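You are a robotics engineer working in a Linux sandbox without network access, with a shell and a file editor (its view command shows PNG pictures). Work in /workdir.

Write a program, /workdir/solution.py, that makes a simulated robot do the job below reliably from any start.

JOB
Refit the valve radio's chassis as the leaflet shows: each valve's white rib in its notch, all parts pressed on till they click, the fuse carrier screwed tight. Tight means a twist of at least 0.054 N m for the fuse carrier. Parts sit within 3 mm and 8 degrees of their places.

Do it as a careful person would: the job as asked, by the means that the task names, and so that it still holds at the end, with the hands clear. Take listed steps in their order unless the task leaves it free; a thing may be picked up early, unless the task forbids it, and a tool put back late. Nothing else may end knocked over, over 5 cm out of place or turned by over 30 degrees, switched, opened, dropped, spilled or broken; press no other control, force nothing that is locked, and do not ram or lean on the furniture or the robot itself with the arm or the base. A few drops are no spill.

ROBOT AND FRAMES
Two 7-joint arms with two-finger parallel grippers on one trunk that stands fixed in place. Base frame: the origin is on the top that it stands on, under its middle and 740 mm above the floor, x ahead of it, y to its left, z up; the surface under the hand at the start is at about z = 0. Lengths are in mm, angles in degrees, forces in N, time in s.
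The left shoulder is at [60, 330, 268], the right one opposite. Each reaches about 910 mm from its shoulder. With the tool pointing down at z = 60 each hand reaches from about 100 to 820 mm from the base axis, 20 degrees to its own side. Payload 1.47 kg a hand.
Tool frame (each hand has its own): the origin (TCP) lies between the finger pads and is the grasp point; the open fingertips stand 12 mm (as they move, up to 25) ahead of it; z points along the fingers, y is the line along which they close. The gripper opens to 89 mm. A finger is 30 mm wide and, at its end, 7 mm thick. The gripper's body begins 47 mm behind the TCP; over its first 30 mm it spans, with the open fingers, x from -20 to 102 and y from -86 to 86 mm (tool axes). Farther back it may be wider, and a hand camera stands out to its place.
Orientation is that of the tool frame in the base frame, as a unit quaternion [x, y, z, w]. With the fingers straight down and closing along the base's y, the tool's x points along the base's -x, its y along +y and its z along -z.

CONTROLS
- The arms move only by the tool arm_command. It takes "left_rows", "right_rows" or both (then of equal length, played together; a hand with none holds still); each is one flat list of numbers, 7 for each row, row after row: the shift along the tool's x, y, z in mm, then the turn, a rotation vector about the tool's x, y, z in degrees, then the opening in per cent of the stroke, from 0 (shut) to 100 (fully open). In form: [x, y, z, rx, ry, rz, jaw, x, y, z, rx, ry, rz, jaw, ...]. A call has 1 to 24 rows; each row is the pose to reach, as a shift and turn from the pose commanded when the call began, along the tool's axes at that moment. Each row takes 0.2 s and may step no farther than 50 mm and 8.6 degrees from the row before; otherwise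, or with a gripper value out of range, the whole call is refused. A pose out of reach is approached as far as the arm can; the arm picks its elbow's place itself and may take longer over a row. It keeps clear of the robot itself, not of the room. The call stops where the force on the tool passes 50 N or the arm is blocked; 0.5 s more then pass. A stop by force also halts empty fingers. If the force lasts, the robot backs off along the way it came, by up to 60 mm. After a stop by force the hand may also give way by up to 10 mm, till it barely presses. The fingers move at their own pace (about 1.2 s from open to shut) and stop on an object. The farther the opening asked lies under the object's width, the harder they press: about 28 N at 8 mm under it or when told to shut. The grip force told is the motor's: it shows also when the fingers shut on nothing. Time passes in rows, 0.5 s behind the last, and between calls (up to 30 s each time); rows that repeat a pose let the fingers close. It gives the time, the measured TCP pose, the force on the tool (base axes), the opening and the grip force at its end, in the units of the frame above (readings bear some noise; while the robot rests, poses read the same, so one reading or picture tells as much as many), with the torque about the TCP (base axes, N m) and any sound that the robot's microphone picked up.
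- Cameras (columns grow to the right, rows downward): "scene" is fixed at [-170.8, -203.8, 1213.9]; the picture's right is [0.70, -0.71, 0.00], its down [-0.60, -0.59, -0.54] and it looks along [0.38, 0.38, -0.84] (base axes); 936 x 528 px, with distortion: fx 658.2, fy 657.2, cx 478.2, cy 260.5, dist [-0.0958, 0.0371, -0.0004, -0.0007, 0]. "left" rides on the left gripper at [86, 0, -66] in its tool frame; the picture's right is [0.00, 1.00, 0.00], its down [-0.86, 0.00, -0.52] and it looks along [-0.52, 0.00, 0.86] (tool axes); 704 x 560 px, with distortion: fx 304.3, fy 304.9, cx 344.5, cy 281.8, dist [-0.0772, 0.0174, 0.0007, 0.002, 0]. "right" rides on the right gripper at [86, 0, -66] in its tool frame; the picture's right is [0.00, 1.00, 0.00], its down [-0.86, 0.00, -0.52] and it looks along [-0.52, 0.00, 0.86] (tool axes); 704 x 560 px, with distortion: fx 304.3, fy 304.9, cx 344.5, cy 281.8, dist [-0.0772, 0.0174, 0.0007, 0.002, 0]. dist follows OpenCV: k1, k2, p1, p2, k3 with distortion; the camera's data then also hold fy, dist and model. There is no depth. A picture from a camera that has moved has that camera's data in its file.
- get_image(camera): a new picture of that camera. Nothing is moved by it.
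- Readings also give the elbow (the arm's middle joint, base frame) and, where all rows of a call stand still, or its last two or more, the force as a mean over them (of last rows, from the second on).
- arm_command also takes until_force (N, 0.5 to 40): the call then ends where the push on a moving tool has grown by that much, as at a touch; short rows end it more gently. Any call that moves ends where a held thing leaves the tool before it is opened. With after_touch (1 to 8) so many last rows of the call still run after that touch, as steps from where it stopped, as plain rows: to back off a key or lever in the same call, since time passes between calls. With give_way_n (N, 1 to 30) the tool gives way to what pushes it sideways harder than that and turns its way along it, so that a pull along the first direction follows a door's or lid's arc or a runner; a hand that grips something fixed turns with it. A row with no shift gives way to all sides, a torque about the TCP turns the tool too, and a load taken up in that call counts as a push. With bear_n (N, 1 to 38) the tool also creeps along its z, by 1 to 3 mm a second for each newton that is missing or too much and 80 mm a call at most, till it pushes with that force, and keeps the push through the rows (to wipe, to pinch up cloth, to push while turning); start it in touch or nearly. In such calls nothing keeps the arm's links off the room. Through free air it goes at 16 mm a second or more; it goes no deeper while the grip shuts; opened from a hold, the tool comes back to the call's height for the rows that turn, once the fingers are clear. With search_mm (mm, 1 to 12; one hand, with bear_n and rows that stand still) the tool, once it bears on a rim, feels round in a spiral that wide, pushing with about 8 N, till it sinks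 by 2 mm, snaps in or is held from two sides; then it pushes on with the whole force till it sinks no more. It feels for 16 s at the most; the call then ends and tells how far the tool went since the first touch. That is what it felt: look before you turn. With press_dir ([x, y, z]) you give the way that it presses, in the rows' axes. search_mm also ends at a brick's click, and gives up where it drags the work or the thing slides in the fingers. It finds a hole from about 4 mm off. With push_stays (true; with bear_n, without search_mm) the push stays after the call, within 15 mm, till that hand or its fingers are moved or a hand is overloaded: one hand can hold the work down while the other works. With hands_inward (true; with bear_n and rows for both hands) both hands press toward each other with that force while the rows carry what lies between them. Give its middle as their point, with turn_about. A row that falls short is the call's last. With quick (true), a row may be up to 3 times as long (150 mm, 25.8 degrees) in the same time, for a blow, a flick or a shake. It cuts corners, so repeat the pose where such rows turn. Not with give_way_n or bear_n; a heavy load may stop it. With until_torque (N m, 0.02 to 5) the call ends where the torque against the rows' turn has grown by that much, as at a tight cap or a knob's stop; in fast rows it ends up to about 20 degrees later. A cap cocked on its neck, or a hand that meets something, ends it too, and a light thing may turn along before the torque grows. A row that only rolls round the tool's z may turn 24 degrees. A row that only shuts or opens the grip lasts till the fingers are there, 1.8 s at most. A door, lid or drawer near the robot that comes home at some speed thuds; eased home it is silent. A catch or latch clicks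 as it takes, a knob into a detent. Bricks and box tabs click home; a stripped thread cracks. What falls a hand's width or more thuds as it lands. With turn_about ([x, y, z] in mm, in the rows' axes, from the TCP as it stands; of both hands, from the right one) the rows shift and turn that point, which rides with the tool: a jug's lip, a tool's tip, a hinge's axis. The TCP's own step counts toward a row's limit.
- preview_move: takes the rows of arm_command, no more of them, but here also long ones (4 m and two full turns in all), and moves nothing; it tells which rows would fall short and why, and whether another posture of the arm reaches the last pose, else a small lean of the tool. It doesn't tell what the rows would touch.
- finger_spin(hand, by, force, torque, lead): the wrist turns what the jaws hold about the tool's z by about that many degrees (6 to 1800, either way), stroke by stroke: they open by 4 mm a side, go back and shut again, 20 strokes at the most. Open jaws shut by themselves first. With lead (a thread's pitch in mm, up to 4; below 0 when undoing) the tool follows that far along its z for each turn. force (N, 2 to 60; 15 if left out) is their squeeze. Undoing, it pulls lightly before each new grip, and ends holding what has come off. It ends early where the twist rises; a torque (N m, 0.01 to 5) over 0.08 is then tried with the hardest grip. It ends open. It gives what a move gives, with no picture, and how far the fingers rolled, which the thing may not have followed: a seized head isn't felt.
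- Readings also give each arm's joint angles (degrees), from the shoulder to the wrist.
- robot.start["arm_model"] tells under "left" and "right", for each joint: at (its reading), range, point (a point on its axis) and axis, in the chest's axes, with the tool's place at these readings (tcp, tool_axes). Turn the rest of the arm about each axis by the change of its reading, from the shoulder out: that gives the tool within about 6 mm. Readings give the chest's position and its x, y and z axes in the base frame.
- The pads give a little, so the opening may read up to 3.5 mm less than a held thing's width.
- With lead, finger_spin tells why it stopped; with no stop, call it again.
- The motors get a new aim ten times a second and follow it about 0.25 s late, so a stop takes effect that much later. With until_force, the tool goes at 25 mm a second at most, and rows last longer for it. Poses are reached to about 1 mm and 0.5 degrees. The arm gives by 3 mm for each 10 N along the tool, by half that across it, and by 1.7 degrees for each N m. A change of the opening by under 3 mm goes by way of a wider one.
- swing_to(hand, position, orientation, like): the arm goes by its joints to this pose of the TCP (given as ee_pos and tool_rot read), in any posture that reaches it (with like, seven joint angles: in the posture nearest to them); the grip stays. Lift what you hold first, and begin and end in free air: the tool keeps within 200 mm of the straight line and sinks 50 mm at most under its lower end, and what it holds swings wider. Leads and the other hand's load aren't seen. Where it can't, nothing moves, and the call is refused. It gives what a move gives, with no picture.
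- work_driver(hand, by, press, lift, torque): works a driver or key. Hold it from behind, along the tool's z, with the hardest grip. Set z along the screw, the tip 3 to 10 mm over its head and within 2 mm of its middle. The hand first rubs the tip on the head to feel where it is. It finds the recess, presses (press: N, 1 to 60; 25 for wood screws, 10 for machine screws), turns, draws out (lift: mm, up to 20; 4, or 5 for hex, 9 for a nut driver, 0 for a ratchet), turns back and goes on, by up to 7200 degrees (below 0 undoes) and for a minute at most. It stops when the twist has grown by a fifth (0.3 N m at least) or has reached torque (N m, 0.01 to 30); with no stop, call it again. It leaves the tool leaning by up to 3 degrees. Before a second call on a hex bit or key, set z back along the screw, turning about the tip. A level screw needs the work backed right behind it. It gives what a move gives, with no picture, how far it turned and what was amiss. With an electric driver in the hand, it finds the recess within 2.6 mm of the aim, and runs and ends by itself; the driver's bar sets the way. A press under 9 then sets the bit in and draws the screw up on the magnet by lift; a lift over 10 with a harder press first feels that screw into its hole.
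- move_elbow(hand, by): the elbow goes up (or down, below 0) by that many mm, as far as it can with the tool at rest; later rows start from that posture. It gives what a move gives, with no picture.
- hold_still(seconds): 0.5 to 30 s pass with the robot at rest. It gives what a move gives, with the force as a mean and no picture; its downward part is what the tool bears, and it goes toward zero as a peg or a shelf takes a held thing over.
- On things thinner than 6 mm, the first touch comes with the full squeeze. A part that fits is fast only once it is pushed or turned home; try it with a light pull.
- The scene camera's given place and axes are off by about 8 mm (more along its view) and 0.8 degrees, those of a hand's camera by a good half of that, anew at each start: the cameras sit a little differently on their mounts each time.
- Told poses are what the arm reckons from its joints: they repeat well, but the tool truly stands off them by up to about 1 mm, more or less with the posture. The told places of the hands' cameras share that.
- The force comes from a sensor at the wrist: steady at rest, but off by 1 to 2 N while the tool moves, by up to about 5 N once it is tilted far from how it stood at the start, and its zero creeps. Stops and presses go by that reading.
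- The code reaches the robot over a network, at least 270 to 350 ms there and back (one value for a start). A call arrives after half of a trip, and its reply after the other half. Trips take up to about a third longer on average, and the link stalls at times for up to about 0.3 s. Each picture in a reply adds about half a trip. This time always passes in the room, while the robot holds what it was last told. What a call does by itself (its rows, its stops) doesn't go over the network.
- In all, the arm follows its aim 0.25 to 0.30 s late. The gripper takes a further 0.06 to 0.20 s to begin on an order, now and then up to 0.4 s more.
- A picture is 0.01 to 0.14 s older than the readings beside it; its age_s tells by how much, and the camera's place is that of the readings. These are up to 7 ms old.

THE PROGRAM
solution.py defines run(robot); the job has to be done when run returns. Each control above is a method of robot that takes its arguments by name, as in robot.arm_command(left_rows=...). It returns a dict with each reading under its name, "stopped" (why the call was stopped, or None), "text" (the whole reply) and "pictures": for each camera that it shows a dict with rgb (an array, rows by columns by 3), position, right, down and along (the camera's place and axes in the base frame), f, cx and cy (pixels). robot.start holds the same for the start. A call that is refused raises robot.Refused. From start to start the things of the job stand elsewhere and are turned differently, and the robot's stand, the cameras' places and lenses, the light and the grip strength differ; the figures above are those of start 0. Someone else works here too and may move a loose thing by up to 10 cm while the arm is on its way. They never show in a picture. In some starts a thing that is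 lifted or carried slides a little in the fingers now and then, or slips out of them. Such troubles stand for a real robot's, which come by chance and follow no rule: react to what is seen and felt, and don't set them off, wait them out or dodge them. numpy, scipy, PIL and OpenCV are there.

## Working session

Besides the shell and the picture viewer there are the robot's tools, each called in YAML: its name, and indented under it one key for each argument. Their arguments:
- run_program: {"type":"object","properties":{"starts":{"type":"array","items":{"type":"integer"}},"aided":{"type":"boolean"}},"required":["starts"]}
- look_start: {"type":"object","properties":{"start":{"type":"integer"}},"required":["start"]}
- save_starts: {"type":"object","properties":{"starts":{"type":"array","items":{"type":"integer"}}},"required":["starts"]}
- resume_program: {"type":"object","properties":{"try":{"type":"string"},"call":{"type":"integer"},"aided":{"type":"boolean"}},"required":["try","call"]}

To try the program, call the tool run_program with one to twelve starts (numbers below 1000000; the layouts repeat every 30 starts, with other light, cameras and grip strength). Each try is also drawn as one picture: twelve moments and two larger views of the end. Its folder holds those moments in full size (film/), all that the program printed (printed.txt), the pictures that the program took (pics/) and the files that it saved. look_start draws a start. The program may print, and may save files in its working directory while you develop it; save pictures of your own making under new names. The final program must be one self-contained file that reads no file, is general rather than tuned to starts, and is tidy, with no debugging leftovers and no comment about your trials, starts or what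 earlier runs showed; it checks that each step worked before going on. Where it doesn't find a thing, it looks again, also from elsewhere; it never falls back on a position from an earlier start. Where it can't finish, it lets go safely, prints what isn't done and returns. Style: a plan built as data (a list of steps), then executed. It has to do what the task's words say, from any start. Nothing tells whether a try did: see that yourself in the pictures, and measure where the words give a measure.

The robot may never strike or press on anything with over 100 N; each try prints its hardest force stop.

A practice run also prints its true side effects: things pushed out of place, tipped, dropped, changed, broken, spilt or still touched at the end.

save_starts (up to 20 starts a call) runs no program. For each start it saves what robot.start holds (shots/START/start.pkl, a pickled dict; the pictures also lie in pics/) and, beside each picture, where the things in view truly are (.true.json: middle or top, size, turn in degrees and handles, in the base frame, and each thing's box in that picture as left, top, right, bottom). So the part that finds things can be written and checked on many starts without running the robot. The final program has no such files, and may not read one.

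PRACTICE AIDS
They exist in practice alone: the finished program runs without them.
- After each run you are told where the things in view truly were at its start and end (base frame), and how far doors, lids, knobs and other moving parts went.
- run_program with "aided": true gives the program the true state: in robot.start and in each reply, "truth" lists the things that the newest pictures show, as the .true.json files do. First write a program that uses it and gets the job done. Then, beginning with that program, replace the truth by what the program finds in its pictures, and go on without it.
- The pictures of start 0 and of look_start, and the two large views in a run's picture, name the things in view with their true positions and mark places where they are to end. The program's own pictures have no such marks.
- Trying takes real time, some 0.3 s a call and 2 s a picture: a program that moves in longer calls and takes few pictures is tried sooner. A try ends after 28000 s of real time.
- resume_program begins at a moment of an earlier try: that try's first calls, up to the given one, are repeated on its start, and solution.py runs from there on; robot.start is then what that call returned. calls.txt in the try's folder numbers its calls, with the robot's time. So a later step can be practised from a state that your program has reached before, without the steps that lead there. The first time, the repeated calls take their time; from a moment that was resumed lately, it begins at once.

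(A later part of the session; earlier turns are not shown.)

```bash
cd /workdir; cat src/g_parts.py src/h_bench.py
```

```text
@dataclass(eq=False)
class Thing:
    """One part, where it was last seen."""
    kind: Kind
    foot: np.ndarray
    axes: np.ndarray
    doubt: float = 0.0      # how far off its place may be
    trust: float = 0.0      # how much speaks for its being there
    seen: int = 0           # the number of the last look that showed it
    stripes: np.ndarray = field(default_factory=lambda: np.zeros((2, 180)))
    failed: list = field(default_factory=list)

    @property
    def middle(self):
        return self.foot + self.axes[:, 2] * self.kind.height / 2

    @property
    def standing(self):
        return self.axes[2, 2] > 0.95

    def rings(self, count=24):
        return self.foot + self.kind.rings(count) @ self.axes.T

    def prism(self):
        kind, top = self.kind, self.rings(8)[..., 2].max()
        if abs(self.axes[2, 2]) < 0.95:
            return prism(self.middle, (kind.height / 2, max(kind.radius, kind.breadth)), bearing(self.axes[:, 2]), top)
        if kind.breadth:
            return prism(self.middle, (kind.radius, kind.breadth), bearing(self.axes[:, 0]), top)
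        return prism(self.middle, (0, 0), 0, top, kind.radius)

    def moved(self, change):
        """The same part shifted, and turned about its middle."""
        axes = spin(change[3:]) @ self.axes
        return Thing(self.kind, self.middle + change[:3] - axes[:, 2] * self.kind.height / 2, axes)

    def balls(self):
        return carry_balls(self.kind.balls(), self.foot, self.axes)

    def overlaps(self, other):
        return ball_gap(self.balls(), other.balls()) < -8

    def merge(self, other):
        """Take in a new sight of the same part."""
        self.trust = min(self.trust + other.trust, 4)
        moved = length(other.middle - self.middle) > 4 + 2 * (self.doubt + other.doubt)
        if moved:
            self.stripes = np.zeros_like(self.stripes)
        if moved or other.doubt < self.doubt + 0.3:
            self.foot, self.doubt = other.foot, other.doubt
            if not self.standing:
                self.axes = other.axes
            elif self.kind.breadth:
                change = bearing(other.axes[:, 0]) - bearing(self.axes[:, 0])
                self.axes = turn(2, wrap(change, 360 / self.kind.symmetry)) @ self.axes


# ---------------------------------------------------------------- finding parts in a picture

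def unpack_network():
    """The layers of the small network that tells the kinds of part from the background."""
    packed = zlib.decompress(base64.b85decode("".join(NETWORK.split())))
    layers, at = {}, 0
    for name, (taps, inputs, outputs) in NETWORK_SHAPE.items():
        scale, bias = np.frombuffer(packed, "<f2", 2 * outputs, at).astype(np.float32).reshape(2, -1)
        weights = np.frombuffer(packed, np.int8, taps * inputs * outputs, at + 4 * outputs)
        layers[name] = weights.reshape(taps, inputs, outputs) * scale, bias
        at += 4 * outputs + weights.size
    return layers


def segment(layers, rgb):
    """At half size: each pixel's chances of background and of each kind, and its height on the part."""
    def mix(name, image):
        return image @ layers[name][0][0] + layers[name][1]

    def convolve(name, image, spread=1):
        (weights, bias), (rows, columns, _) = layers[name], image.shape
        padded = np.pad(np.maximum(image, 0), ((spread, spread), (spread, spread), (0, 0)))
        image = image + bias
        for tap, (i, j) in zip(weights, itertools.product((0, spread, 2 * spread), repeat=2)):
            image += padded[i:i + rows, j:j + columns] @ tap
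        return image

    def gather(image, size):
        patches = np.lib.stride_tricks.sliding_window_view(image, (size, size, image.shape[2]))[::2, ::2]
        return patches.reshape(*patches.shape[:2], -1)

    rows, columns, _ = rgb.shape
    image = (tone(rgb) - np.float32((4.7, 4.5, 4.2))) @ np.float32(((0.6, 1.8, 1.5), (0.6, 0, -3), (0.6, -1.8, 1.5)))
    image = np.pad(image, ((1, 1 + -rows % 16), (1, 1 + -columns % 16), (0, 0)), "edge")
    levels = [convolve("e1", mix("stem", gather(image, 4)))]
    for level in "234":
        levels.append(convolve("e" + level, mix("d" + level, gather(np.maximum(levels[-1], 0), 2))))
    image = convolve("f4", levels.pop(), 2)
    for level in "321":
        image = convolve("g" + level, levels.pop() + mix("u" + level, np.maximum(image, 0)).repeat(2, 0).repeat(2, 1))
    image = mix("out", np.maximum(image, 0))[:rows // 2, :columns // 2]
    odds = np.exp(image[..., :-1] - image[..., :-1].max(-1, keepdims=True))
    return odds / odds.sum(-1, keepdims=True), (image[..., -1].clip(-1, 1) + 1) / 2


class Sighting:
    """The parts in one picture: fits their shapes to the pixels that the network gives to their kind."""

    SLIDE, SLIDE_AND_TURN = np.eye(6)[[0, 1]], np.eye(6)[[0, 1, 5]]
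    FAINTEST = 0.6

    def __init__(self, view, layers, fixed):
        self.view, self.fixed = view, fixed
        self.chances, self.heights = segment(layers, view.rgb)
        self.labels = self.chances.argmax(-1)
        self.unclaimed = self.labels > 0
        self.chassis_due, self.chassis_found, self.true_eye = 0, 0, (view.position, view.axes)

    def as_told(self, point):
        """Where a point of the chassis lies as the arm reckons it in this posture."""
        return self.view.position + self.view.axes @ ((point - self.true_eye[0]) @ self.true_eye[1])

    def scale(self, point):
        """Pixels to a millimetre at a point."""
        return self.view.focal[0] / length(point - self.view.position)

    def weight(self, thing):
        return min(self.scale(thing.middle), 1.7) ** 2 * (self.scale(thing.middle) > self.FAINTEST)

    def hold(self, thing):
        """Leave out a part that is in the hand, and what lies behind it."""
        self.claim(thing)
        self.view.robot_depth = np.minimum(self.view.robot_depth, self.view.cover(thing.balls()))

    def hulls(self, thing):
        """The thing's slices, each as its outline's corners in space and in the picture."""
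        rings = thing.rings()
        slices = np.concatenate([rings[:-1], rings[1:]], 1)
        pixels = self.view.project(slices)
        corners = [cv2.convexHull(each.astype(np.float32), returnPoints=False)[:, 0] for each in pixels]
        return [(slices[i, which], pixels[i, which]) for i, which in enumerate(corners)]

    def contour(self, thing):
        """Points on the thing's outline, and the outward direction in the picture at each."""
        hulls, points, normals = self.hulls(thing), [], []
        outward = [unit((np.roll(pixels, -1, 0) - pixels)[:, ::-1] * (1, -1)) for _, pixels in hulls]
        for (corners, pixels), directions in zip(hulls, outward):
            run = np.r_[0, np.cumsum(length(np.roll(pixels, -1, 0) - pixels))]
            edge, share = np.divmod(np.interp(np.arange(1, run[-1], 3), run, np.arange(len(run))), 1)
            edge = edge.astype(int)
            points.append(corners[edge] + share[:, None] * (np.roll(corners, -1, 0) - corners)[edge])
            normals.append(directions[edge])
        points, normals = np.concatenate(points), np.concatenate(normals)
        probes = self.view.project(points) + 0.3 * normals
        outer = np.all([(probes @ directions.T > (pixels * directions).sum(-1)).any(-1)
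                        for (_, pixels), directions in zip(hulls, outward)], 0)
        return points[outer], normals[outer]

    def silhouette(self, thing):
        mask = np.zeros(self.labels.shape, np.uint8)
        for _, pixels in self.hulls(thing):
            cv2.fillConvexPoly(mask, (8 * pixels - 4).round().astype(np.int32), 1, cv2.LINE_4, 4)
        return mask

    def in_sight(self, points):
        return self.view.sees(points)[0] & ~hidden(self.view.position, points, self.fixed)

    def refine(self, thing, moves, leash=30.0):
        """Shift and turn a thing, by these moves only, till its outline lies on the edge of its pixels."""
        own = np.dstack([self.chances[..., KINDS.index(thing.kind) + 1], self.chances[..., 0]])
        total, information = np.zeros(len(moves)), np.eye(len(moves)) / leash ** 2
        scale, fitted = self.scale(thing.middle), thing.moved(np.zeros(6))
        for window in 3 + scale * np.array([7, 4, 2, 1]):
            points, normals = self.contour(fitted)
            seen = self.in_sight(points)
            if seen.sum() < 8:
                break
            points, normals = points[seen], normals[seen]
            pixels, steps = self.view.project(points), np.arange(-window, window + 0.1, 0.5)
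            inside, ground = np.moveaxis(sample(own, (pixels[:, None] + normals[:, None] * steps[:, None] - 0.5) / 2), -1, 0)
            lead, rows = inside - ground, np.arange(len(points))
            edges = (lead[:, :-1] > 0) & (lead[:, 1:] <= 0) & (inside[:, :-1] > 0.3)
            at = np.where(edges, abs(steps[:-1] + 0.25), np.inf).argmin(1)
            shifts = steps[at] + 0.5 * lead[rows, at] / np.maximum(lead[rows, at] - lead[rows, at + 1], 1e-6)
            flows = moves[:, None, :3] + np.cross(np.radians(moves[:, None, 3:]), points - fitted.middle)
            rates = ((self.view.project(points + 0.1 * flows) - pixels) * normals).sum(-1).T / 0.1
            change = np.zeros(len(moves))
            for _ in range(3):
                weights = edges.any(1) / (1 + ((shifts - rates @ change) / (0.25 * window)) ** 2) / 6
                information = rates.T @ (weights[:, None] * rates) + np.eye(len(moves)) / leash ** 2
                change = np.linalg.solve(information, rates.T @ (weights * shifts) - total / leash ** 2)
            total += change
            fitted = thing.moved(total @ moves)
        fitted.doubt = math.sqrt(np.linalg.inv(information)[:2, :2].trace()) + 0.3 / scale
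        return fitted

    def support(self, thing):
        """How much of the thing is in plain view, and how much of that is shown as its kind."""
        rings = thing.rings(8)
        rings = 0.7 * rings + 0.3 * rings.mean(1, keepdims=True)
        levels = np.linspace(0.1, 0.9, 7) * thing.kind.height
        shares = np.array([np.interp(levels, [z for z, _ in thing.kind.profile], row) for row in np.eye(len(rings))])
        points = np.tensordot(shares.T, rings, 1).reshape(-1, 3)
        column, row = (self.view.project(points) // 2).clip(0, self.view.size // 2 - 1).astype(int).T
        own = self.labels[row, column] == KINDS.index(thing.kind) + 1
        plain = self.in_sight(points) & (own | (self.labels[row, column] == 0))
        return plain.mean(), own[plain].mean() if plain.any() else 0.0

    def claim(self, thing):
        """Mark a thing's pixels as accounted for."""
        own = self.labels == KINDS.index(thing.kind) + 1
        self.unclaimed &= ~(own & (cv2.dilate(self.silhouette(thing), np.ones((5, 5))) > 0))

    def guesses(self, kind, pixels, heights, level):
        """Ways in which a part of this kind could make these pixels: standing, then lying."""
        votes = self.view.on_level(pixels, level + heights * kind.height)
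        few = votes[::1 + len(votes) // 150]
        crowd = length(few[:, None, :2] - few[:, :2]) < 1.2 * kind.radius + kind.breadth / 2
        foot = np.r_[few[crowd[crowd.sum(1).argmax()], :2].mean(0), level]
        foot[:2] += 0.4 * kind.radius * unit(foot - self.view.position)[:2]
        for yaw in np.arange(0, 360 / kind.symmetry, 30) if kind.breadth else [0]:
            yield Thing(kind, foot, turn(2, yaw))
        spots = self.view.on_level(pixels, level + kind.radius)
        middle = spots.mean(0)
        uphill = (heights - heights.mean()) @ (spots - middle)
        longest = np.linalg.svd(spots - middle, full_matrices=False)[2][0]
        for way in (longest * np.sign(longest @ uphill + 1e-9), uphill):
            axes = turn(2, bearing(way)) @ turn(1, 90)
            yield Thing(kind, middle - axes[:, 2] * kind.height / 2, axes)

    def agreement(self, thing, patch):
        """How well a thing's silhouette and the heights on it agree with a patch of pixels, 0 to 1."""
        mask = self.silhouette(thing) > 0
        row, column = np.nonzero(mask & patch)
        if len(row) < 4:
            return 0.0
        rays = self.view.rays(np.c_[column, row][::1 + len(row) // 100] * 2 + 0.5)
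        heights = self.heights[row, column][::1 + len(row) // 100] * thing.kind.height
        spines = thing.foot + heights[:, None] * thing.axes[:, 2] - self.view.position
        apart = length(np.cross(spines, rays)) - math.hypot(thing.kind.radius, thing.kind.breadth)
        plain, shown = self.support(thing)
        return shown * (plain > 0.2) * math.sqrt(len(row) / patch.sum()) * (apart < 3).mean()

    def things(self, levels):
        """The parts that account for the unclaimed pixels; levels tells what a spot may stand on."""
        found = []
        for label in np.unique(self.labels[self.unclaimed]):
            kind = KINDS[label - 1]
            for _ in range(6):
                count, patches, sizes, _ = cv2.connectedComponentsWithStats(
                    (self.unclaimed & (self.labels == label)).astype(np.uint8))
                if count < 2 or sizes[1:, cv2.CC_STAT_AREA].max() < 10:
                    break
                patch = patches == 1 + sizes[1:, cv2.CC_STAT_AREA].argmax()
                thing = self.explain(kind, patch, levels)
                if thing:
                    found.append(thing)
                    self.claim(thing)
                else:
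                    self.unclaimed &= ~patch
        return found

    def explain(self, kind, patch, levels):
        row, column = np.nonzero(patch)
        pixels, best, chosen = np.c_[column, row] * 2 + 0.5, 0.5, None
        for level in (0.0, PLATE_TOP):
            spot = self.view.on_level(pixels.mean(0), level + kind.radius)
            scale = self.scale(spot)
            if scale < self.FAINTEST or level not in levels(spot) or 4 * len(row) < 0.6 * (scale * kind.radius) ** 2:
                continue
            for guess in self.guesses(kind, pixels, self.heights[row, column], level):
                if guess.standing or best < 0.85:
                    thing = self.refine(guess, self.SLIDE if guess.standing and not kind.breadth else self.SLIDE_AND_TURN)
                    score = self.agreement(thing, patch) - 0.1 * (not thing.standing) - 0.1 * (level > 0)
                    if score > best:
                        best, chosen = score, thing
        if chosen is None or chosen.doubt > 10:
            return None
        chosen.doubt += 20 * max(0.0, 0.85 - best)
        chosen.trust = self.weight(chosen) * min(1.0, 2.5 * (best - 0.5)) * self.support(chosen)[0]
        return chosen

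    def stripes(self, thing):
        """Round a standing valve's base, in steps of 2 degrees: weighted whiteness, and the weights."""
        outward = circle(1, 0, 180)
        points = thing.foot + 13.2 * outward[:, None] + np.array([3.0, 5.5, 8, 10.5])[:, None] * UP
        offsets = self.view.position - points
        facing = (unit(offsets) * outward[:, None]).sum(-1)
        eave = max((radius - 13.2) / (height - 10.5) for height, radius in thing.kind.profile[2:])
        pixels = self.view.project(points)
        labels = sample(self.chances[..., KINDS.index(thing.kind) + 1], (pixels - 0.5) / 2)
        plain = (self.in_sight(points) & (labels > 0.3)).all(1) & (facing[:, 0] > 0.22 + 0.6 * eave)
        whiteness = np.sort(tone(sample(self.view.smooth, pixels).min(-1)), 1)[:, :2].mean(1)
        if plain.sum() < 20:
            return np.zeros((2, 180))
        weights = plain * (facing[:, 0] * self.view.focal[0] / length(offsets[:, 0])) ** 4
        return np.array([weights * (whiteness - np.percentile(whiteness[plain], 30)), weights])


def rib_bearing(stripes):
    """Where the white rib points, or None where it has not been seen."""
    whiteness = stripes[0] / (stripes[1] + 1e-4)
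    peak = np.convolve(np.tile(whiteness, 3), np.ones(5), "same")[180:360].argmax()
    near = np.arange(peak - 7, peak + 8)
    if whiteness[peak] < 0.4:
        return None
    return 2 * np.average(near, weights=np.maximum(whiteness[near % 180] - 0.5 * whiteness[peak], 0))


# ---------------------------------------------------------------- what the pictures have shown of the table

# What stands up from the bare chassis: middle, radius and top.
STUBS = [*(((u, v), 17, 55) for u, v in ((-135, 75), (-72, 75), (-135, 12), (-15, 12), (105, 12))),
         *(((u, 75), 15.5, 57) for u in (-12, 45)), *(((u, 12), 13, 84) for u in (-75, 45)),
         *(((u, -62), 4, 63) for u in (-148, -103, -58)), *(((u, -80), 4, 60) for u in (5, 69, 133)),
         ((109, 76), 14, 90), ((146, 76), 9, 95)]
TALLEST = max(kind.height for kind in KINDS)


def level_prism(top):
    return prism((0, 0), (3000, 3000), 0, top)


class Bench:
    """The walls, the leaflet, the chassis and the parts, as far as they have been seen."""

    def __init__(self, arms):
        self.arms, self.layers, self.chassis = arms, unpack_network(), Chassis()
        self.edges = np.array([660, max((arms.balls("left") @ (0, 1, 0, 1)).max() + 20, SHOULDER["left"][1] + 170)])
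        self.edge_found = False
        self.leaflet = None
        self.loose, self.fitted = [], []
        self.looks = 0
        self.cells = level_grid((-30, -630), (720, 1100), 30, 20).reshape(-1, 3)
        self.covered = np.zeros(len(self.cells))

    def room(self):
        """The robot's stand, the walls behind the table's edges, the leaflet, and the other kit to its right."""
        back, left = self.edges + 15
        prisms = MAST + ARM_FEET + [prism((back + 1000, 0), (1000, 3000), 0, 3000),
                                    prism((0, left + 1000), (3000, 1000), 0, 3000)]
        if self.leaflet is None:
            return prisms + [prism((1430, 0), (1000, 3000), 0, 275), level_prism(150)]
        (x, y, yaw), (run, _, top) = self.leaflet, LEAFLET_RISE
        return prisms + [prism(turn(2, yaw) @ (102, 0, 0) + (x, y, 0), (110, LEAFLET_HALF + 3), yaw, top, lean=run / top),
                         prism((x + 100, y - 1250), (150, 550), 0, 300), prism((400, y - 1200), (400, 550), 0, 150)]

    def built(self):
        """The chassis with all that stands on it."""
        place, yaw = self.chassis.place, self.chassis.yaw
        return ([prism(place((0, 0, 0)), PLATE_HALF, yaw, PLATE_TOP),
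                 prism(place((*TRANSFORMER[0], 0)), TRANSFORMER[1], yaw, 82)]
                + [prism(place((*middle, 0)), (0, 0), 0, top, radius) for middle, radius, top in STUBS]
                + [self.seated(step).prism() for step in self.fitted])

    def screens(self):
        """The large things that may hide a part."""
        return MAST + (self.built()[:2] if self.leaflet else [])

    def obstacles(self, but=None):
        """What a gripper has to keep clear of when it goes down, beside the table itself."""
        return self.room() + self.built() + [thing.prism() for thing in self.loose if thing is not but]

    def airspace(self):
        """What a swing has to keep clear of, wherever the loose parts may be by now."""
        if self.leaflet is None:
            return self.room()
        return self.room() + self.skyline()

    def skyline(self):
        return [each for each in self.built() if each.top > TALLEST] + [level_prism(TALLEST)]

    def seated(self, step):
        """A step's part as it is to sit."""
        return Thing(step.kind, self.chassis.place(step.seat), turn(2, self.chassis.yaw - 90 * (step.kind.symmetry == 1)))

    def off_chassis(self, points):
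        """How far points lie outside the chassis' outline."""
        local = (points - self.chassis.place((0, 0, 0))) @ turn(2, self.chassis.yaw)
        return (abs(local[..., :2]) - PLATE_HALF).max(-1)

    def on_table(self, points, margin=0):
        """Which points lie on the stretch of the table that belongs to the job."""
        return ((points[..., :2] < self.edges - margin) & (points[..., :2] > (margin - 50, self.leaflet[1] - 570))).all(-1)

    def levels(self, spot):
        """The heights at which something seen at this spot may rest."""
        outside = self.off_chassis(spot)
        return [0.0] * bool(outside > -25 and self.on_table(spot, -30)) + [PLATE_TOP] * bool(outside < 15)

    def view(self, camera, pictures=None):
        pictures = pictures or self.arms.robot.get_image(camera=camera)["pictures"]
        robot = np.concatenate([self.arms.balls(hand, laden=False) for hand in HANDS])
        return View(camera, pictures[camera], robot, self.chassis.mount(camera))

    def locate(self, views):
        """Find the chassis, and the leaflet behind it, in some pictures; tells whether both were there."""
        score, x, y, yaw = match_chassis(views)
        if score < 0.25:
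            return False
        self.chassis.guess(x, y, yaw)
        if not sum(self.chassis.fit(view, self.built())[1] for view in views if view.camera in HANDS):
            return False
        for view in views:
            view.correct(self.chassis.mount(view.camera))
        if self.leaflet is None:
            score, *leaflet = find_leaflet(views, y)
            self.leaflet = leaflet if score > 0.12 else None
        return self.leaflet is not None

    def measure_edges(self, views):
        x, y, _ = self.leaflet
        back = table_edge(views, 0, (y + 250, y + 500), x)[0]
        left, self.edge_found = table_edge(views, 1, (50, 480), y + 300)
        self.edges = np.array([max(back, x + LEAFLET_RISE[0] + 30), left if self.edge_found else max(left, self.edges[1])])

    def look(self, hand, held=None):
        """Take a picture with a hand's camera and learn from it; the held part's pixels are left out."""
        view, built = self.view(hand), self.built()
        sighting = Sighting(view, self.layers, self.screens())
        if held:
            sighting.hold(held)
        sighting.chassis_due, sighting.chassis_found = self.chassis.fit(view, built)
        sighting.true_eye = view.position, view.axes
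        view.correct(self.chassis.mount(hand))
        for step in self.fitted:
            sighting.claim(self.seated(step))
        self.looks += 1
        self.absorb(sighting)
        self.covered = np.maximum(self.covered, self.clarity(view.position, view.axes, self.cells, self.arms.balls(hand)))
        return sighting

    def clarity(self, eye, axes, points, own):
        """In how many pixels a millimetre of level ground at these points shows to a hand's camera."""
        offsets = points - eye
        local, distance = offsets @ axes, length(offsets)
        clarity = (abs(local[:, :2]) < local[:, 2:] * (1.05, 0.85)).all(-1) * 304 * -offsets[:, 2] / distance ** 2
        shown = np.flatnonzero(clarity > 0.2)
        balls = np.concatenate([own, *(self.arms.balls(hand)[:8] for hand in HANDS)])
        along = unit(offsets[shown]) @ (balls[:, :3] - eye).T
        near = (along > balls[:, 3]) & (along < distance[shown, None])
        blocked = (near & (length(balls[:, :3] - eye) ** 2 - along ** 2 < (balls[:, 3] + 5) ** 2)).any(-1)
        clarity[shown[blocked | hidden(eye, points[shown], self.screens())]] = 0
        return clarity * (clarity > 0.2)

    def absorb(self, sighting):
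        """Weigh the parts found in a picture against those known."""
        fresh = sighting.things(self.levels)
        for known in self.loose:
            known.doubt = min(known.doubt + 0.2, max(known.doubt, 3))
            same = [thing for thing in fresh if thing.kind is known.kind and thing.standing == known.standing
                    and length(thing.middle - known.middle) < min(10 + 2 * (thing.doubt + known.doubt), 28)]
            if same:
                fresh.remove(same[0])
                known.merge(same[0])
                known.seen = self.looks
                continue
            plain, shown = sighting.support(known)
            if plain > 0.6 and shown < 0.2:
                known.trust -= 2 * plain * sighting.weight(known)
        for thing in fresh:
            thing.seen = self.looks
            for known in self.loose:
                if known.trust > 0 and known.overlaps(thing):
                    known.trust, thing.trust = known.trust - max(thing.trust, 0), thing.trust - known.trust
        self.loose = [thing for thing in self.loose + fresh if thing.trust > 0]
        for thing in self.loose:
            if thing.seen == self.looks and thing.kind.symmetry == 1 and thing.standing and sighting.scale(thing.foot) > 1:
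                thing.stripes = thing.stripes + sighting.stripes(thing)
                thing.axes = turn(2, rib_bearing(thing.stripes) or 0)

    def stock(self, kind):
        """The loose parts of a kind, the surest first."""
        return sorted((thing for thing in self.loose if thing.kind is kind), key=lambda thing: -thing.trust)
```

```bash
cd /workdir; cat src/i_plan.py src/j_scout.py src/k_job.py src/x_plan.py
```

```text
# ---------------------------------------------------------------- choosing grips and postures

FINGER_ROOM = 5.0
PITCHES = (0, 15, 30, 45)
Stop = namedtuple("Stop", "cost joints lift")


class Grip(namedtuple("Grip", "position axes width")):
    """The tool in a part's frame, and the part's width between the pads; one grip or an array of them."""

    def tool(self, thing):
        return thing.foot + self.position @ thing.axes.T, thing.axes @ self.axes

    def part(self, kind, position, axes):
        own = axes @ self.axes.T
        return Thing(kind, position - own @ self.position, own)

    def single(self, index):
        return Grip(self.position[index], self.axes[index], self.width)

    def turned(self, yaws):
        """The same grip at other places round the part's axis."""
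        return Grip(turn(2, yaws) @ self.position, turn(2, yaws) @ self.axes, self.width)


def like_turns(kind):
    """The turns about its axis that leave a part the same."""
    return np.arange(0, 360, 360 / (kind.symmetry or 24))


def grips(thing, pitch, tight=False):
    """Arrays of grips that lean by this much from a part's axis; for a tight spot also high and off-centre ones."""
    kind = thing.kind
    sides = [(np.arange(0, 360, 15), kind.radius)]
    if kind.breadth:
        sides = [((90, 270), kind.radius), ((0, 180), kind.breadth)]
    floors = {kind.floor, max(kind.floor, kind.waist()[-1] - 12)} if tight else {kind.floor}
    for (yaws, half), lean in itertools.product(sides, {pitch, -pitch}):
        yaw, floor, shift = np.array(list(itertools.product(yaws, floors, (0, -8, 8) if tight else (0,))), float).T
        axes = tool_axes(yaw, lean)
        height = floor + 10.3 * math.cos(math.radians(pitch)) + 15 * math.sin(math.radians(pitch))
        grip = Grip(np.outer(height, UP) + shift[:, None] * turn(2, yaw)[..., 0] - 14 * axes[..., 2], axes, 2 * half)
        positions, frames = grip.tool(thing)
        if not thing.standing:
            tips = carry_balls(hand_balls(grip.width)[len(BODY_BALLS):], positions, frames) @ (0, 0, 1, -1)
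            rise = np.maximum(thing.rings(8)[..., 2].min() + 4 - tips.min(-1), 0)
            grip = grip._replace(position=grip.position + np.outer(rise, thing.axes[2]))
        x, _, z = np.moveaxis((np.outer(kind.waist(), UP) - grip.position[:, None]) @ axes, -1, 0)
        upright = carry_balls(BODY_BALLS, grip.position, axes) @ (0, 0, 1, -1)
        sound = (((abs(x) < 14.5) & (z > -12) & (z < 24)).sum(-1) > 6) & (upright.min(-1) > 7)
        sound &= (abs(frames[:, 2, 1]) < 0.1) & (frames[:, 2, 2] < -0.4)
        if sound.any():
            yield grip.single(sound)


def squeezed(width):
    """Balls that cover the gripper while it closes on this width and opens again."""
    return np.r_[hand_balls(width + 2 * FINGER_ROOM), hand_balls(width)[len(BODY_BALLS):]]


class Planner:
    """Finds how a hand can get to a part and to the part's place, while the other hand is parked."""

    def __init__(self, arms, bench):
        self.arms, self.bench = arms, bench

    def parkings(self, hand):
        """Clear postures with the hand high up, those farthest from the other arm first."""
        joints = np.array([(q1, q2, 0, q4, 0, 180 - q2 - q4, self.arms.joints(hand)[6].clip(-100, 100))
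                           for q1 in range(-75, 31, 15) for q2, q4 in ((-20, 110), (-30, 125))], float)
        spare = self.arms.gaps(hand, joints, self.bench.airspace(), hand_balls(FULL_OPENING), self.arms.balls(OTHER[hand])[:8])
        return joints[spare[:, 0] > min(30, spare[:, 0].max() - 1)]

    def parked(self, hand):
        return self.arms.balls(hand, self.parkings(hand)[0])

    def clearance(self, grip, thing, ways):
        """The gripper's least room on its way out from a part in these directions; none if the part would catch."""
        obstacles, steps = self.bench.obstacles(but=thing), np.array([0, 12, 25, 45, 70, 100])
        obstacles = [each for each in obstacles if prism_gaps(np.r_[thing.middle, 0], [each]) < 300]
        shifts = np.pad(steps[:, None] * ways[..., None, :], ((0, 0), (0, 0), (0, 1)))[:, :, None]
        balls = carry_balls(squeezed(grip.width), *grip.tool(thing))
        room = tool_gap(balls, obstacles)
        free = room > 0
        room[free] = tool_gap(balls[free, None] + shifts[free], obstacles).min(-1)
        part = prism_gaps(thing.balls() + shifts, obstacles).min(-1)
        return np.where(part.min(-1) >= np.minimum(part[:, 0] - 0.5, 1), room, -1)

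    def stops(self, hand, grip, thing, tight=False):
        """For each grip on a part there: the cost, the posture in the free air above it, and the way up to that."""
        (positions, axes), gripper, others = grip.tool(thing), squeezed(grip.width), self.parked(OTHER[hand])
        costs, joints, lifts = np.full(len(axes), np.inf), np.zeros((len(axes), 7)), np.zeros((len(axes), 3))
        ways = [UP + slant * np.cross(axes[:, :, 1], UP) for slant in ((0, 0.6, -0.6) if tight else (0,))]
        rooms = np.array([self.clearance(grip, thing, way).clip(None, 8) for way in ways])
        room, ways = rooms.max(0), np.array(ways)[rooms.argmax(0), np.arange(len(axes))]
        free = np.argsort(-room, kind="stable")[:min((room > 1.5).sum(), 48)]
        if len(free):
            balls = carry_balls(gripper, positions[free], axes[free])
            balls = np.concatenate([balls, np.tile(thing.balls(), (len(free), 1, 1))], 1)
            rises = np.arange(12, 200, 12.0)[:, None, None] * ways[free]
            high = tool_gap(balls + np.pad(rises, ((0, 0), (0, 0), (0, 1)))[:, :, None], self.bench.skyline()) > 20
            lifts[free] = rises[np.where(high.any(0), high.argmax(0), -1), np.arange(len(free))]
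            joints[free], costs[free] = self.arms.settle(
                hand, positions[free] + lifts[free], axes[free], self.bench.airspace(), gripper, others,
                room=2, ranks=range(0, 60, 4) if tight else (0, 3, 7, 12, 20))
            free = free[np.isfinite(costs[free])]
        if len(free):
            way = glide(hand, joints[free], -lifts[free], 3)
            spare = self.arms.gaps(hand, np.nan_to_num(way), self.bench.obstacles(but=thing), gripper, others).min(1)
            good = np.isfinite(way).all((1, 2)) & (spare >= (1, 20, 35)).all(-1)
            strain = abs(way[:, -1] - joints[free]).max(-1) / 4 + np.maximum(posture_cost(way[:, -1]) - 30, 0)
            costs[free] += np.where(good, strain + 4 * (8 - room[free]), np.inf)
        return Stop(costs, joints, lifts)

    def fetching(self, thing, target, pitches, busy, tight=False):
        """The hand, grip and stop to pick a part with, so that it can go on to a target (None: anywhere)."""
        best = (np.inf, None)
        for pitch, hand in itertools.product(pitches, sorted(HANDS, key=lambda hand: hand != busy)):
            extra = 1.5 * abs(pitch - pitches[0]) + 20 * (hand != busy)
            reach = max(length(each.middle - SHOULDER[hand]) for each in (thing, target or thing))
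            for grip in grips(thing, pitch, tight) if extra + 20 < best[0] and reach < 900 else ():
                stops = self.stops(hand, grip, thing, tight)
                costs = stops.cost + extra + self.dislike(hand, grip, thing)
                if target and costs.min() < best[0]:
                    costs = costs + self.onward(hand, grip, target, np.isfinite(costs))
                index = costs.argmin()
                if costs[index] < best[0]:
                    best = costs[index], (hand, grip.single(index), Stop(*(each[index] for each in stops)))
        return best[1]

    def shifting(self, thing, busy):
        """Any way to pick a part up, in order to stand it elsewhere."""
        plain, tight = (PITCHES, (0, 8, 15, 23, 30, 38, 45, 60)) if thing.standing else ((45,), (45, 53, 38, 60, 30))
        return self.fetching(thing, None, plain, busy) or self.fetching(thing, None, tight, busy, tight=True)

    def hindrances(self, thing, busy):
        """The loose parts without which a part could be picked up."""
        loose = self.bench.loose
        near = sorted((other for other in loose if other is not thing and other.kind is not BLOCK
                       and length(other.middle - thing.middle) < 200), key=lambda other: length(other.middle - thing.middle))
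        for group in [[other] for other in near[:4]] + [near[:count] for count in range(2, len(near) + 1)]:
            self.bench.loose = [other for other in loose if other not in group]
            freed = self.shifting(thing, busy)
            self.bench.loose = loose
            if freed:
                return group[::-1]
        return []

    @staticmethod
    def dislike(hand, grip, thing):
        """The cost of grips like those that have failed, and of those that turn a rib from the camera."""
        costs = np.zeros(len(grip.axes))
        for failed_hand, failed_axes in thing.failed:
            alike = np.einsum("nij,ij->n", grip.tool(thing)[1], failed_axes) > 2.75
            costs += alike * (80 if failed_hand == hand else 40)
        return costs + 20 * (thing.kind.symmetry == 1) * (1 - grip.axes[:, 0, 0])

    def onward(self, hand, grip, target, wanted):
        """For each wanted grip the cost of putting the part on the target, in the best of its like turns."""
        costs, wanted = np.full(len(wanted), np.inf), np.flatnonzero(wanted)
        if target.kind.symmetry == 1:
            costs[wanted] = self.stops(hand, grip.single(wanted), target).cost
        else:
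            costs[wanted] = self.stops(hand, grip.single(wanted[0]).turned(like_turns(target.kind)), target).cost.min()
        return costs

    def putting(self, hand, grip, target, yaws):
        """The target in the best of these turns, and the stop above it; None where there is no way."""
        stops = self.stops(hand, grip.turned(yaws), target)
        index = stops.cost.argmin()
        if not np.isfinite(stops.cost[index]):
            return None
        return Thing(target.kind, target.foot, target.axes @ turn(2, yaws[index])), Stop(*(each[index] for each in stops))

    def spots(self, hand, near):
        """Free spots on the table that a hand can reach, the roomiest and handiest first."""
        bench = self.bench
        cells = bench.cells * (1, 1, 0)
        room = np.minimum(prism_gaps(np.c_[cells + UP, 0 * bench.covered], bench.obstacles()),
                          prism_gaps(np.c_[cells + 100 * UP, 0 * bench.covered], bench.room()) - 60)
        reach = np.array([length((cells - SHOULDER[each])[:, :2]) for each in (hand, near)])
        usable = (bench.on_table(cells, 90) & (cells[:, 1] > bench.leaflet[1] - 390) & (bench.covered > 0.5)
                  & (room > 42) & ((reach > 170) & (reach < 760)).all(0))
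        worth = np.minimum(room, 110) - 0.4 * np.maximum(abs(reach - 430) - 140, 0).sum(0) - 0.05 * bench.off_chassis(cells)
        chosen = []
        for cell in cells[usable][np.argsort(-worth[usable])]:
            if all(length(cell - other) > 50 for other in chosen):
                chosen.append(cell)
        return chosen


# ---------------------------------------------------------------- looking round

class Scout:
    """Takes the hands' cameras to where they show what is still unknown."""

    def __init__(self, arms, bench, planner):
        self.arms, self.bench, self.planner = arms, bench, planner
        self.random = np.random.default_rng(0)
        self.busy = None
        self.mounts = {}
        for hand in HANDS:
            (eye, sight), (position, axes) = bench.view(hand, arms.reply["pictures"]).told, arms.pose(hand)
            self.mounts[hand] = (eye - position) @ axes, axes.T @ sight

    def park(self, hand):
        for joints in self.planner.parkings(hand)[:4]:
            if self.arms.route(hand, joints, self.bench.airspace()) is not None:
                return self.arms.swing(hand, joints, self.bench.airspace())
        raise NoWay(f"the {hand} arm cannot get out of the way")

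    def go(self, hand, joints):
        """Swing an arm into a posture, with the other one parked."""
        if self.busy != hand:
            self.park(OTHER[hand])
            self.busy = hand
        self.arms.swing(hand, joints, self.bench.airspace())

    def visit(self, targets, worth, distances, hands=HANDS):
        """Bring a camera to the most rewarding of some poses that face the targets; returns its hand."""
        options, count = [], 70
        for hand in hands:
            offset, sight = self.mounts[hand]
            axes = tool_axes(self.random.uniform(0, 360, count), self.random.choice((-30, -15, 0, 0, 15, 30), count))
            rays = axes @ sight @ unit(np.array([0, -0.25, 1]))
            eyes = self.random.choice(targets, count) - rays * self.random.uniform(*distances, (count, 1))
            joints, costs = self.arms.settle(hand, eyes - axes @ offset, axes, self.bench.airspace(),
                                             hand_balls(self.arms.opening(hand)), self.planner.parked(OTHER[hand]))
            for i in np.flatnonzero(costs < 130):
                gain = worth(hand, eyes[i], axes[i] @ sight, self.arms.balls(hand, joints[i]))
                options.append((gain / (80 + costs[i] + 30 * (hand != self.busy)), hand, joints[i]))
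        for gain, hand, joints in sorted(options, key=lambda option: -option[0])[:5]:
            if gain > 0:
                try:
                    self.go(hand, joints)
                    return hand
                except NoWay:
                    continue
        return None

    def find_chassis(self, views):
        """Look over the table from high up till the chassis and the leaflet are found."""
        bench, unseen = self.bench, np.ones(len(self.bench.cells), bool)

        def worth(_, eye, axes, own):
            return (bench.clarity(eye, axes, bench.cells[unseen], own) > 0.35).sum()

        for attempt in range(10):
            hand = self.visit(bench.cells[unseen], worth, (470, 600))
            if hand:
                views.append(bench.view(hand))
                unseen &= bench.clarity(*views[-1].told, bench.cells, self.arms.balls(hand)) < 0.35
            if attempt >= 2 and bench.locate(views):
                return
            unseen |= unseen.mean() < 0.2
        raise Trouble("the chassis or its leaflet is nowhere to be seen")

    def calibrate(self, hand):
        """Pictures of the chassis with the hand turned all ways, which tell how its camera sits."""
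        points, yaws, views = self.bench.chassis.place(self.bench.chassis.points[::6]), [], []

        def worth(_, eye, axes, own):
            novelty = min([80, *abs(wrap(np.array(yaws) - bearing(axes[:, 0])))]) + 5
            return novelty * self.bench.clarity(eye, axes, points, own).clip(0, 1).sum()

        for _ in range(4):
            if self.visit(points, worth, (250, 400), [hand]) or self.visit(points, worth, (400, 560), [hand]):
                views.append(self.bench.look(hand).view)
                yaws.append(bearing(views[-1].axes[:, 0]))
        return views

    def sweep(self, clarity, done=lambda: False, views=None):
        """Look at the table till all of it has been seen this clearly, or till the search is done."""
        bench = self.bench
        for _ in range(16):
            beyond = (0, 0 if bench.edge_found else 120, 0)
            wanted = (bench.on_table(bench.cells - beyond, 15) & (bench.covered < clarity)
                      & (prism_gaps(np.c_[bench.cells, 0 * bench.covered], bench.room()[:-2] + bench.built()[:1]) > 10))
            cells = bench.cells[wanted]

            def worth(_, eye, axes, own):
                return (bench.clarity(eye, axes, cells, own) > clarity).sum() - 2

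            hand = not done() and len(cells) and self.visit(cells, worth, (170 / clarity, 230 / clarity))
            if not hand:
                return
            view = bench.look(hand).view
            if views is not None:
                views.append(view)
                bench.measure_edges(views)

    def survey(self):
        views = [self.bench.view(camera, self.arms.robot.start["pictures"]) for camera in ("scene", *HANDS)]
        self.find_chassis(views)
        self.bench.measure_edges(views)
        for hand in sorted(HANDS, key=lambda hand: length(self.bench.chassis.place((0, 0, 0)) - SHOULDER[hand])):
            views += self.calibrate(hand)
        self.bench.measure_edges(views)
        self.sweep(0.58, views=views)

    def find(self, kind):
        """The loose parts of a kind; where none is known, the table is searched anew, and closer."""
        for clarity in (0.58, 0.8, 1.0):
            if not self.bench.stock(kind):
                self.bench.covered[:] = 0
                self.sweep(clarity, done=lambda: self.bench.stock(kind))
        return self.bench.stock(kind)

    def find_rib(self, valve):
        """Look at a standing valve from round about till its rib shows; tells whether it did."""
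        outward = circle(1, 0, 36)
        for _ in range(5):
            if valve not in self.bench.loose or rib_bearing(valve.stripes) is not None:
                break
            points, others = valve.foot + 15 * outward + 4 * UP, self.bench.obstacles(but=valve)
            unseen = 0.02 + (valve.stripes[1, ::5] < 0.05)

            def worth(_, eye, axes, own):
                facing = (unit(eye - points) * outward).sum(-1) * 304 / length(eye - points)
                shown = (self.bench.clarity(eye, axes, points, own) > 0) & ~hidden(eye, points, others)
                return (unseen * shown * (facing > 0.5) * facing).sum()

            hand = self.visit([valve.foot + 25 * UP], worth, (200, 280))
            if hand:
                self.bench.look(hand)
        return rib_bearing(valve.stripes) is not None


# ---------------------------------------------------------------- handling the parts

class Fitter:
    """Carries out the steps: picks a part up, brings it to its place, makes it fast and checks it."""

    def __init__(self, robot):
        self.robot, self.arms = robot, Arms(robot)
        self.bench = Bench(self.arms)
        self.planner = Planner(self.arms, self.bench)
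        self.scout = Scout(self.arms, self.bench, self.planner)
        self.hand = self.kind = self.grip = self.origin = None
        self.way_up = None

    def held(self):
        return self.grip.part(self.kind, *self.arms.pose(self.hand))

    def hold(self, kind, grip):
        self.kind, self.grip = kind, grip
        self.arms.load[self.hand] = grip.part(kind, np.zeros(3), np.eye(3)).balls() if grip else np.zeros((0, 4))

    def line_up(self, position, axes, **options):
        """Move to a pose, making up for how far the arm stands off its last aim."""
        (aimed_at, aimed_along), (at, along) = self.arms.aim[self.hand], self.arms.pose(self.hand)
        return self.arms.move(self.hand, position + aimed_at - at, axes @ along.T @ aimed_along, **options)

    def rise(self):
        """Back into free air, the way the hand came down."""
        if self.way_up is not None:
            (level, lift), position = self.way_up, self.arms.aim[self.hand][0]
            self.way_up = None
            if position[2] < level - 2:
                self.arms.move(self.hand, position + lift * (level - position[2]) / lift[2], step=20)

    def pick(self, thing, hand, grip, stop):
        """Close in on a loose part, looking at it again on the way down, grip it and lift it."""
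        arms, bench, planned = self.arms, self.bench, grip.tool(thing)
        self.hand = hand
        thing.failed.append((hand, planned[1]))
        self.scout.go(hand, stop.joints)
        self.way_up = planned[0][2] + stop.lift[2], stop.lift
        arms.move(hand, jaw=grip.width + 2 * FINGER_ROOM, dwell=2)
        tips = carry_balls(hand_balls(grip.width), *planned)[len(BODY_BALLS):] @ (0, 0, 1, -1)
        way = stop.lift / stop.lift[2]
        for height in (min(thing.prism().top - tips.min() + 8, stop.lift[2]), 0):
            bench.look(hand)
            if thing.seen != bench.looks:
                thing.trust -= 1
                raise Trouble(f"the {thing.kind.name} is not seen where it was")
            position, axes = grip.tool(thing)
            if (length(position - planned[0]) > 12 or length(spin_of(axes.T @ planned[1])) > 15
                    or tool_gap(carry_balls(squeezed(grip.width), position, axes), bench.obstacles(but=thing)) < 0):
                thing.failed.pop()
                raise Trouble(f"things round the {thing.kind.name} are not as they were")
            if height:
                stopped = self.line_up(position + height * way, axes, step=15, dwell=1)
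            else:
                stopped = self.line_up(position, axes, step=5, until_force=4)
            if stopped:
                raise Trouble(f"the hand met something on its way to the {thing.kind.name}")
        position, axes = arms.pose(hand)
        position, axes = (position - thing.foot) @ thing.axes, thing.axes.T @ axes
        position -= axes[:, 1] * (position @ grip.axes[:, 1])
        arms.move(hand, jaw=grip.width - 12)
        if not self.gripping(grip.width):
            arms.move(hand, jaw=grip.width + 2 * FINGER_ROOM)
            raise Trouble(f"the fingers closed to {arms.opening(hand)} mm, not on the {thing.kind.name}")
        bench.loose.remove(thing)
        self.origin = thing
        self.hold(thing.kind, Grip(position, grip.axes, grip.width))
        bench.look(hand, self.held())
        self.rise()
        self.check_grip()

    def gripping(self, width):
        return -4 < self.arms.opening(self.hand) - width < 2.5

    def check_grip(self):
        if not self.gripping(self.grip.width):
            name = self.kind.name
            self.hold(None, None)
            raise Trouble(f"the {name} has slipped out of the fingers")

    def bring(self, target, yaws):
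        """Carry the held part over a target; returns the target in the turn that suits the arm."""
        way = self.planner.putting(self.hand, self.grip, target, yaws)
        if way is None:
            raise NoWay(f"the {self.kind.name} cannot be brought there in this grip")
        target, stop = way
        self.scout.go(self.hand, stop.joints)
        self.way_up = self.grip.tool(target)[0][2] + stop.lift[2], stop.lift
        self.check_grip()
        return target

    def let_go(self):
        """Take the load off the part, open the fingers and draw them back."""
        self.arms.move(self.hand, jaw=self.grip.width + 2 * FINGER_ROOM)
        self.hold(None, None)
        self.rise()

    def set_down(self, near):
        """Stand the held part on a free spot that the given hand reaches well."""
        for spot in self.planner.spots(self.hand, near)[:12]:
            if length(spot - self.origin.foot) < 40:
                continue
            try:
                target = self.bring(Thing(self.kind, spot, np.eye(3)), np.arange(0, 360, 15))
            except NoWay:
                continue
            self.bench.look(self.hand, self.held())
            position, axes = self.grip.tool(target)
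            balls = np.r_[carry_balls(squeezed(self.grip.width), position, axes), target.balls() + (0, 0, 25, 0)]
            if tool_gap(balls, self.bench.obstacles()) < 0:
                continue
            self.line_up(position + 20 * UP, axes, step=15)
            self.line_up(position - 6 * UP, axes, step=4, until_force=3)
            self.let_go()
            target.doubt, target.trust = 3, 2
            self.bench.loose.append(target)
            self.bench.look(self.hand)
            return
        raise Trouble(f"there is no free spot for the {self.kind.name}")

    def fit(self, step):
        """Bring the held part over its place, make it fast there and let go."""
        arms, bench, hand = self.arms, self.bench, self.hand
        turned = self.bring(bench.seated(step), like_turns(step.kind))
        yaw = bearing(turned.axes[:, 0]) - bench.chassis.yaw
        for final in (False, True):
            sighting = bench.look(hand, self.held())
            if not sighting.chassis_found and not final:
                raise Trouble("the chassis is not seen where it was")
            target = Thing(step.kind, sighting.as_told(bench.chassis.place(step.seat)), turn(2, bench.chassis.yaw + yaw))
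            position, axes = self.grip.tool(target)
            if self.line_up(position + (step.kind.entry + 5) * UP, axes, step=15, dwell=1):
                raise Trouble(f"the {step.kind.name} met something above its place")
        arms.sounds.clear()
        step.finish(self, position, axes)
        self.let_go()
        bench.fitted.append(step)
        bench.look(hand)

    def depth_left(self, position):
        return self.arms.pose(self.hand)[0][2] - position[2]

    def push(self, force, **options):
        down = -self.arms.aim[self.hand][1][2]
        return self.arms.move(self.hand, dwell=3, bear_n=force, press_dir=down.tolist(), **options)

    def press(self, position, axes):
        """Push the part down its way till it clicks."""
        arms = self.arms
        self.line_up(position - 3 * UP, axes, step=4, until_force=4)
        if "snap" not in arms.sounds and self.depth_left(position) > 4:
            self.push(8, search_mm=3)
        for force in (8, 12):
            if "snap" not in arms.sounds:
                self.push(force)
        if "snap" not in arms.sounds and self.kind is not CAN:
            raise Trouble(f"the {self.kind.name} does not click home")

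    def screw(self, position, axes):
        """Drop the carrier into its holder and turn it till it is tight."""
        arms = self.arms
        self.line_up(position - 3 * UP, axes, step=4, until_force=4)
        if self.depth_left(position) > 4:
            self.push(6, search_mm=3)
        for _ in range(4):
            arms.note(self.robot.finger_spin(hand=self.hand, by=360, force=15, torque=0.07, lead=1.0))
            arms.aim[self.hand] = arms.pose(self.hand)
            if "twist" in arms.reply["text"]:
                return
        raise Trouble("the fuse carrier does not get tight")

    def fetch(self, step):
        """Get a step's part into a hand that can fit it, or do one thing toward that."""
        planner, target = self.planner, self.bench.seated(step)
        stock = self.scout.find(step.kind)
        if not stock:
            raise Trouble(f"no {step.kind.name} is to be seen")
        pitches = (0,) if step.finish is Fitter.screw else PITCHES
        for thing in stock:
            if thing.standing and (step.kind.symmetry != 1 or self.scout.find_rib(thing)):
                if way := planner.fetching(thing, target, pitches, self.scout.busy):
                    return self.pick(thing, *way)
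        if stock[0] not in self.bench.loose:
            return None
        for group in (lambda: stock, lambda: planner.hindrances(stock[0], self.scout.busy)):
            for thing in group():
                if way := planner.shifting(thing, self.scout.busy):
                    self.pick(thing, *way)
                    return self.set_down(min(HANDS, key=lambda hand: length(target.foot - SHOULDER[hand])))
        raise Trouble(f"no hand can get at the {step.kind.name}")

    def carry_out(self, step):
        """Do one step, trying afresh after each trouble; tells whether it got done."""
        for _ in range(8):
            try:
                if self.grip:
                    self.set_down(self.hand)
                self.fetch(step)
                if self.grip:
                    self.fit(step)
                    return True
            except Trouble as trouble:
                print(f"{step.kind.name}: {trouble}")
                self.rise()
        return False


# ---------------------------------------------------------------- the plan

# A step: the kind of part, the place of its foot in the chassis' frame, and how it is made fast.
Step = namedtuple("Step", "kind seat finish")
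PLAN = [
    Step(KNOB, (5, -80, 47.6), Fitter.press),
    Step(KNOB, (69, -80, 47.6), Fitter.press),
    Step(KNOB, (133, -80, 47.6), Fitter.press),
    Step(COILS[0], (-58, -62, 45), Fitter.press),
    Step(COILS[1], (-103, -62, 45), Fitter.press),
    Step(COILS[2], (-148, -62, 45), Fitter.press),
    Step(FUSE, (146, 76, 85), Fitter.screw),
    Step(LINK, (109, 76, 82), Fitter.press),
    Step(CAPACITOR, (-12, 75, 45), Fitter.press),
    Step(CAPACITOR, (45, 75, 45), Fitter.press),
    Step(FILTER, (-75, 12, 45), Fitter.press),
    Step(FILTER, (45, 12, 45), Fitter.press),
    Step(BLUE, (105, 12, 45), Fitter.press),
    Step(GOLD, (-15, 12, 45), Fitter.press),
    Step(RED, (-135, 12, 45), Fitter.press),
    Step(SILVER, (-72, 75, 45), Fitter.press),
    Step(BLACK, (-135, 75, 45), Fitter.press),
    Step(CAN, (-135, 12, 45), Fitter.press),
    Step(CAN, (-15, 12, 45), Fitter.press),
    Step(CAN, (105, 12, 45), Fitter.press),
]


def run(robot):
    fitter = Fitter(robot)
    fitter.scout.survey()
    for step in PLAN:
        if not fitter.carry_out(step):
            print("not done:", step.kind.name)
    for hand in HANDS:
        fitter.scout.park(hand)
```

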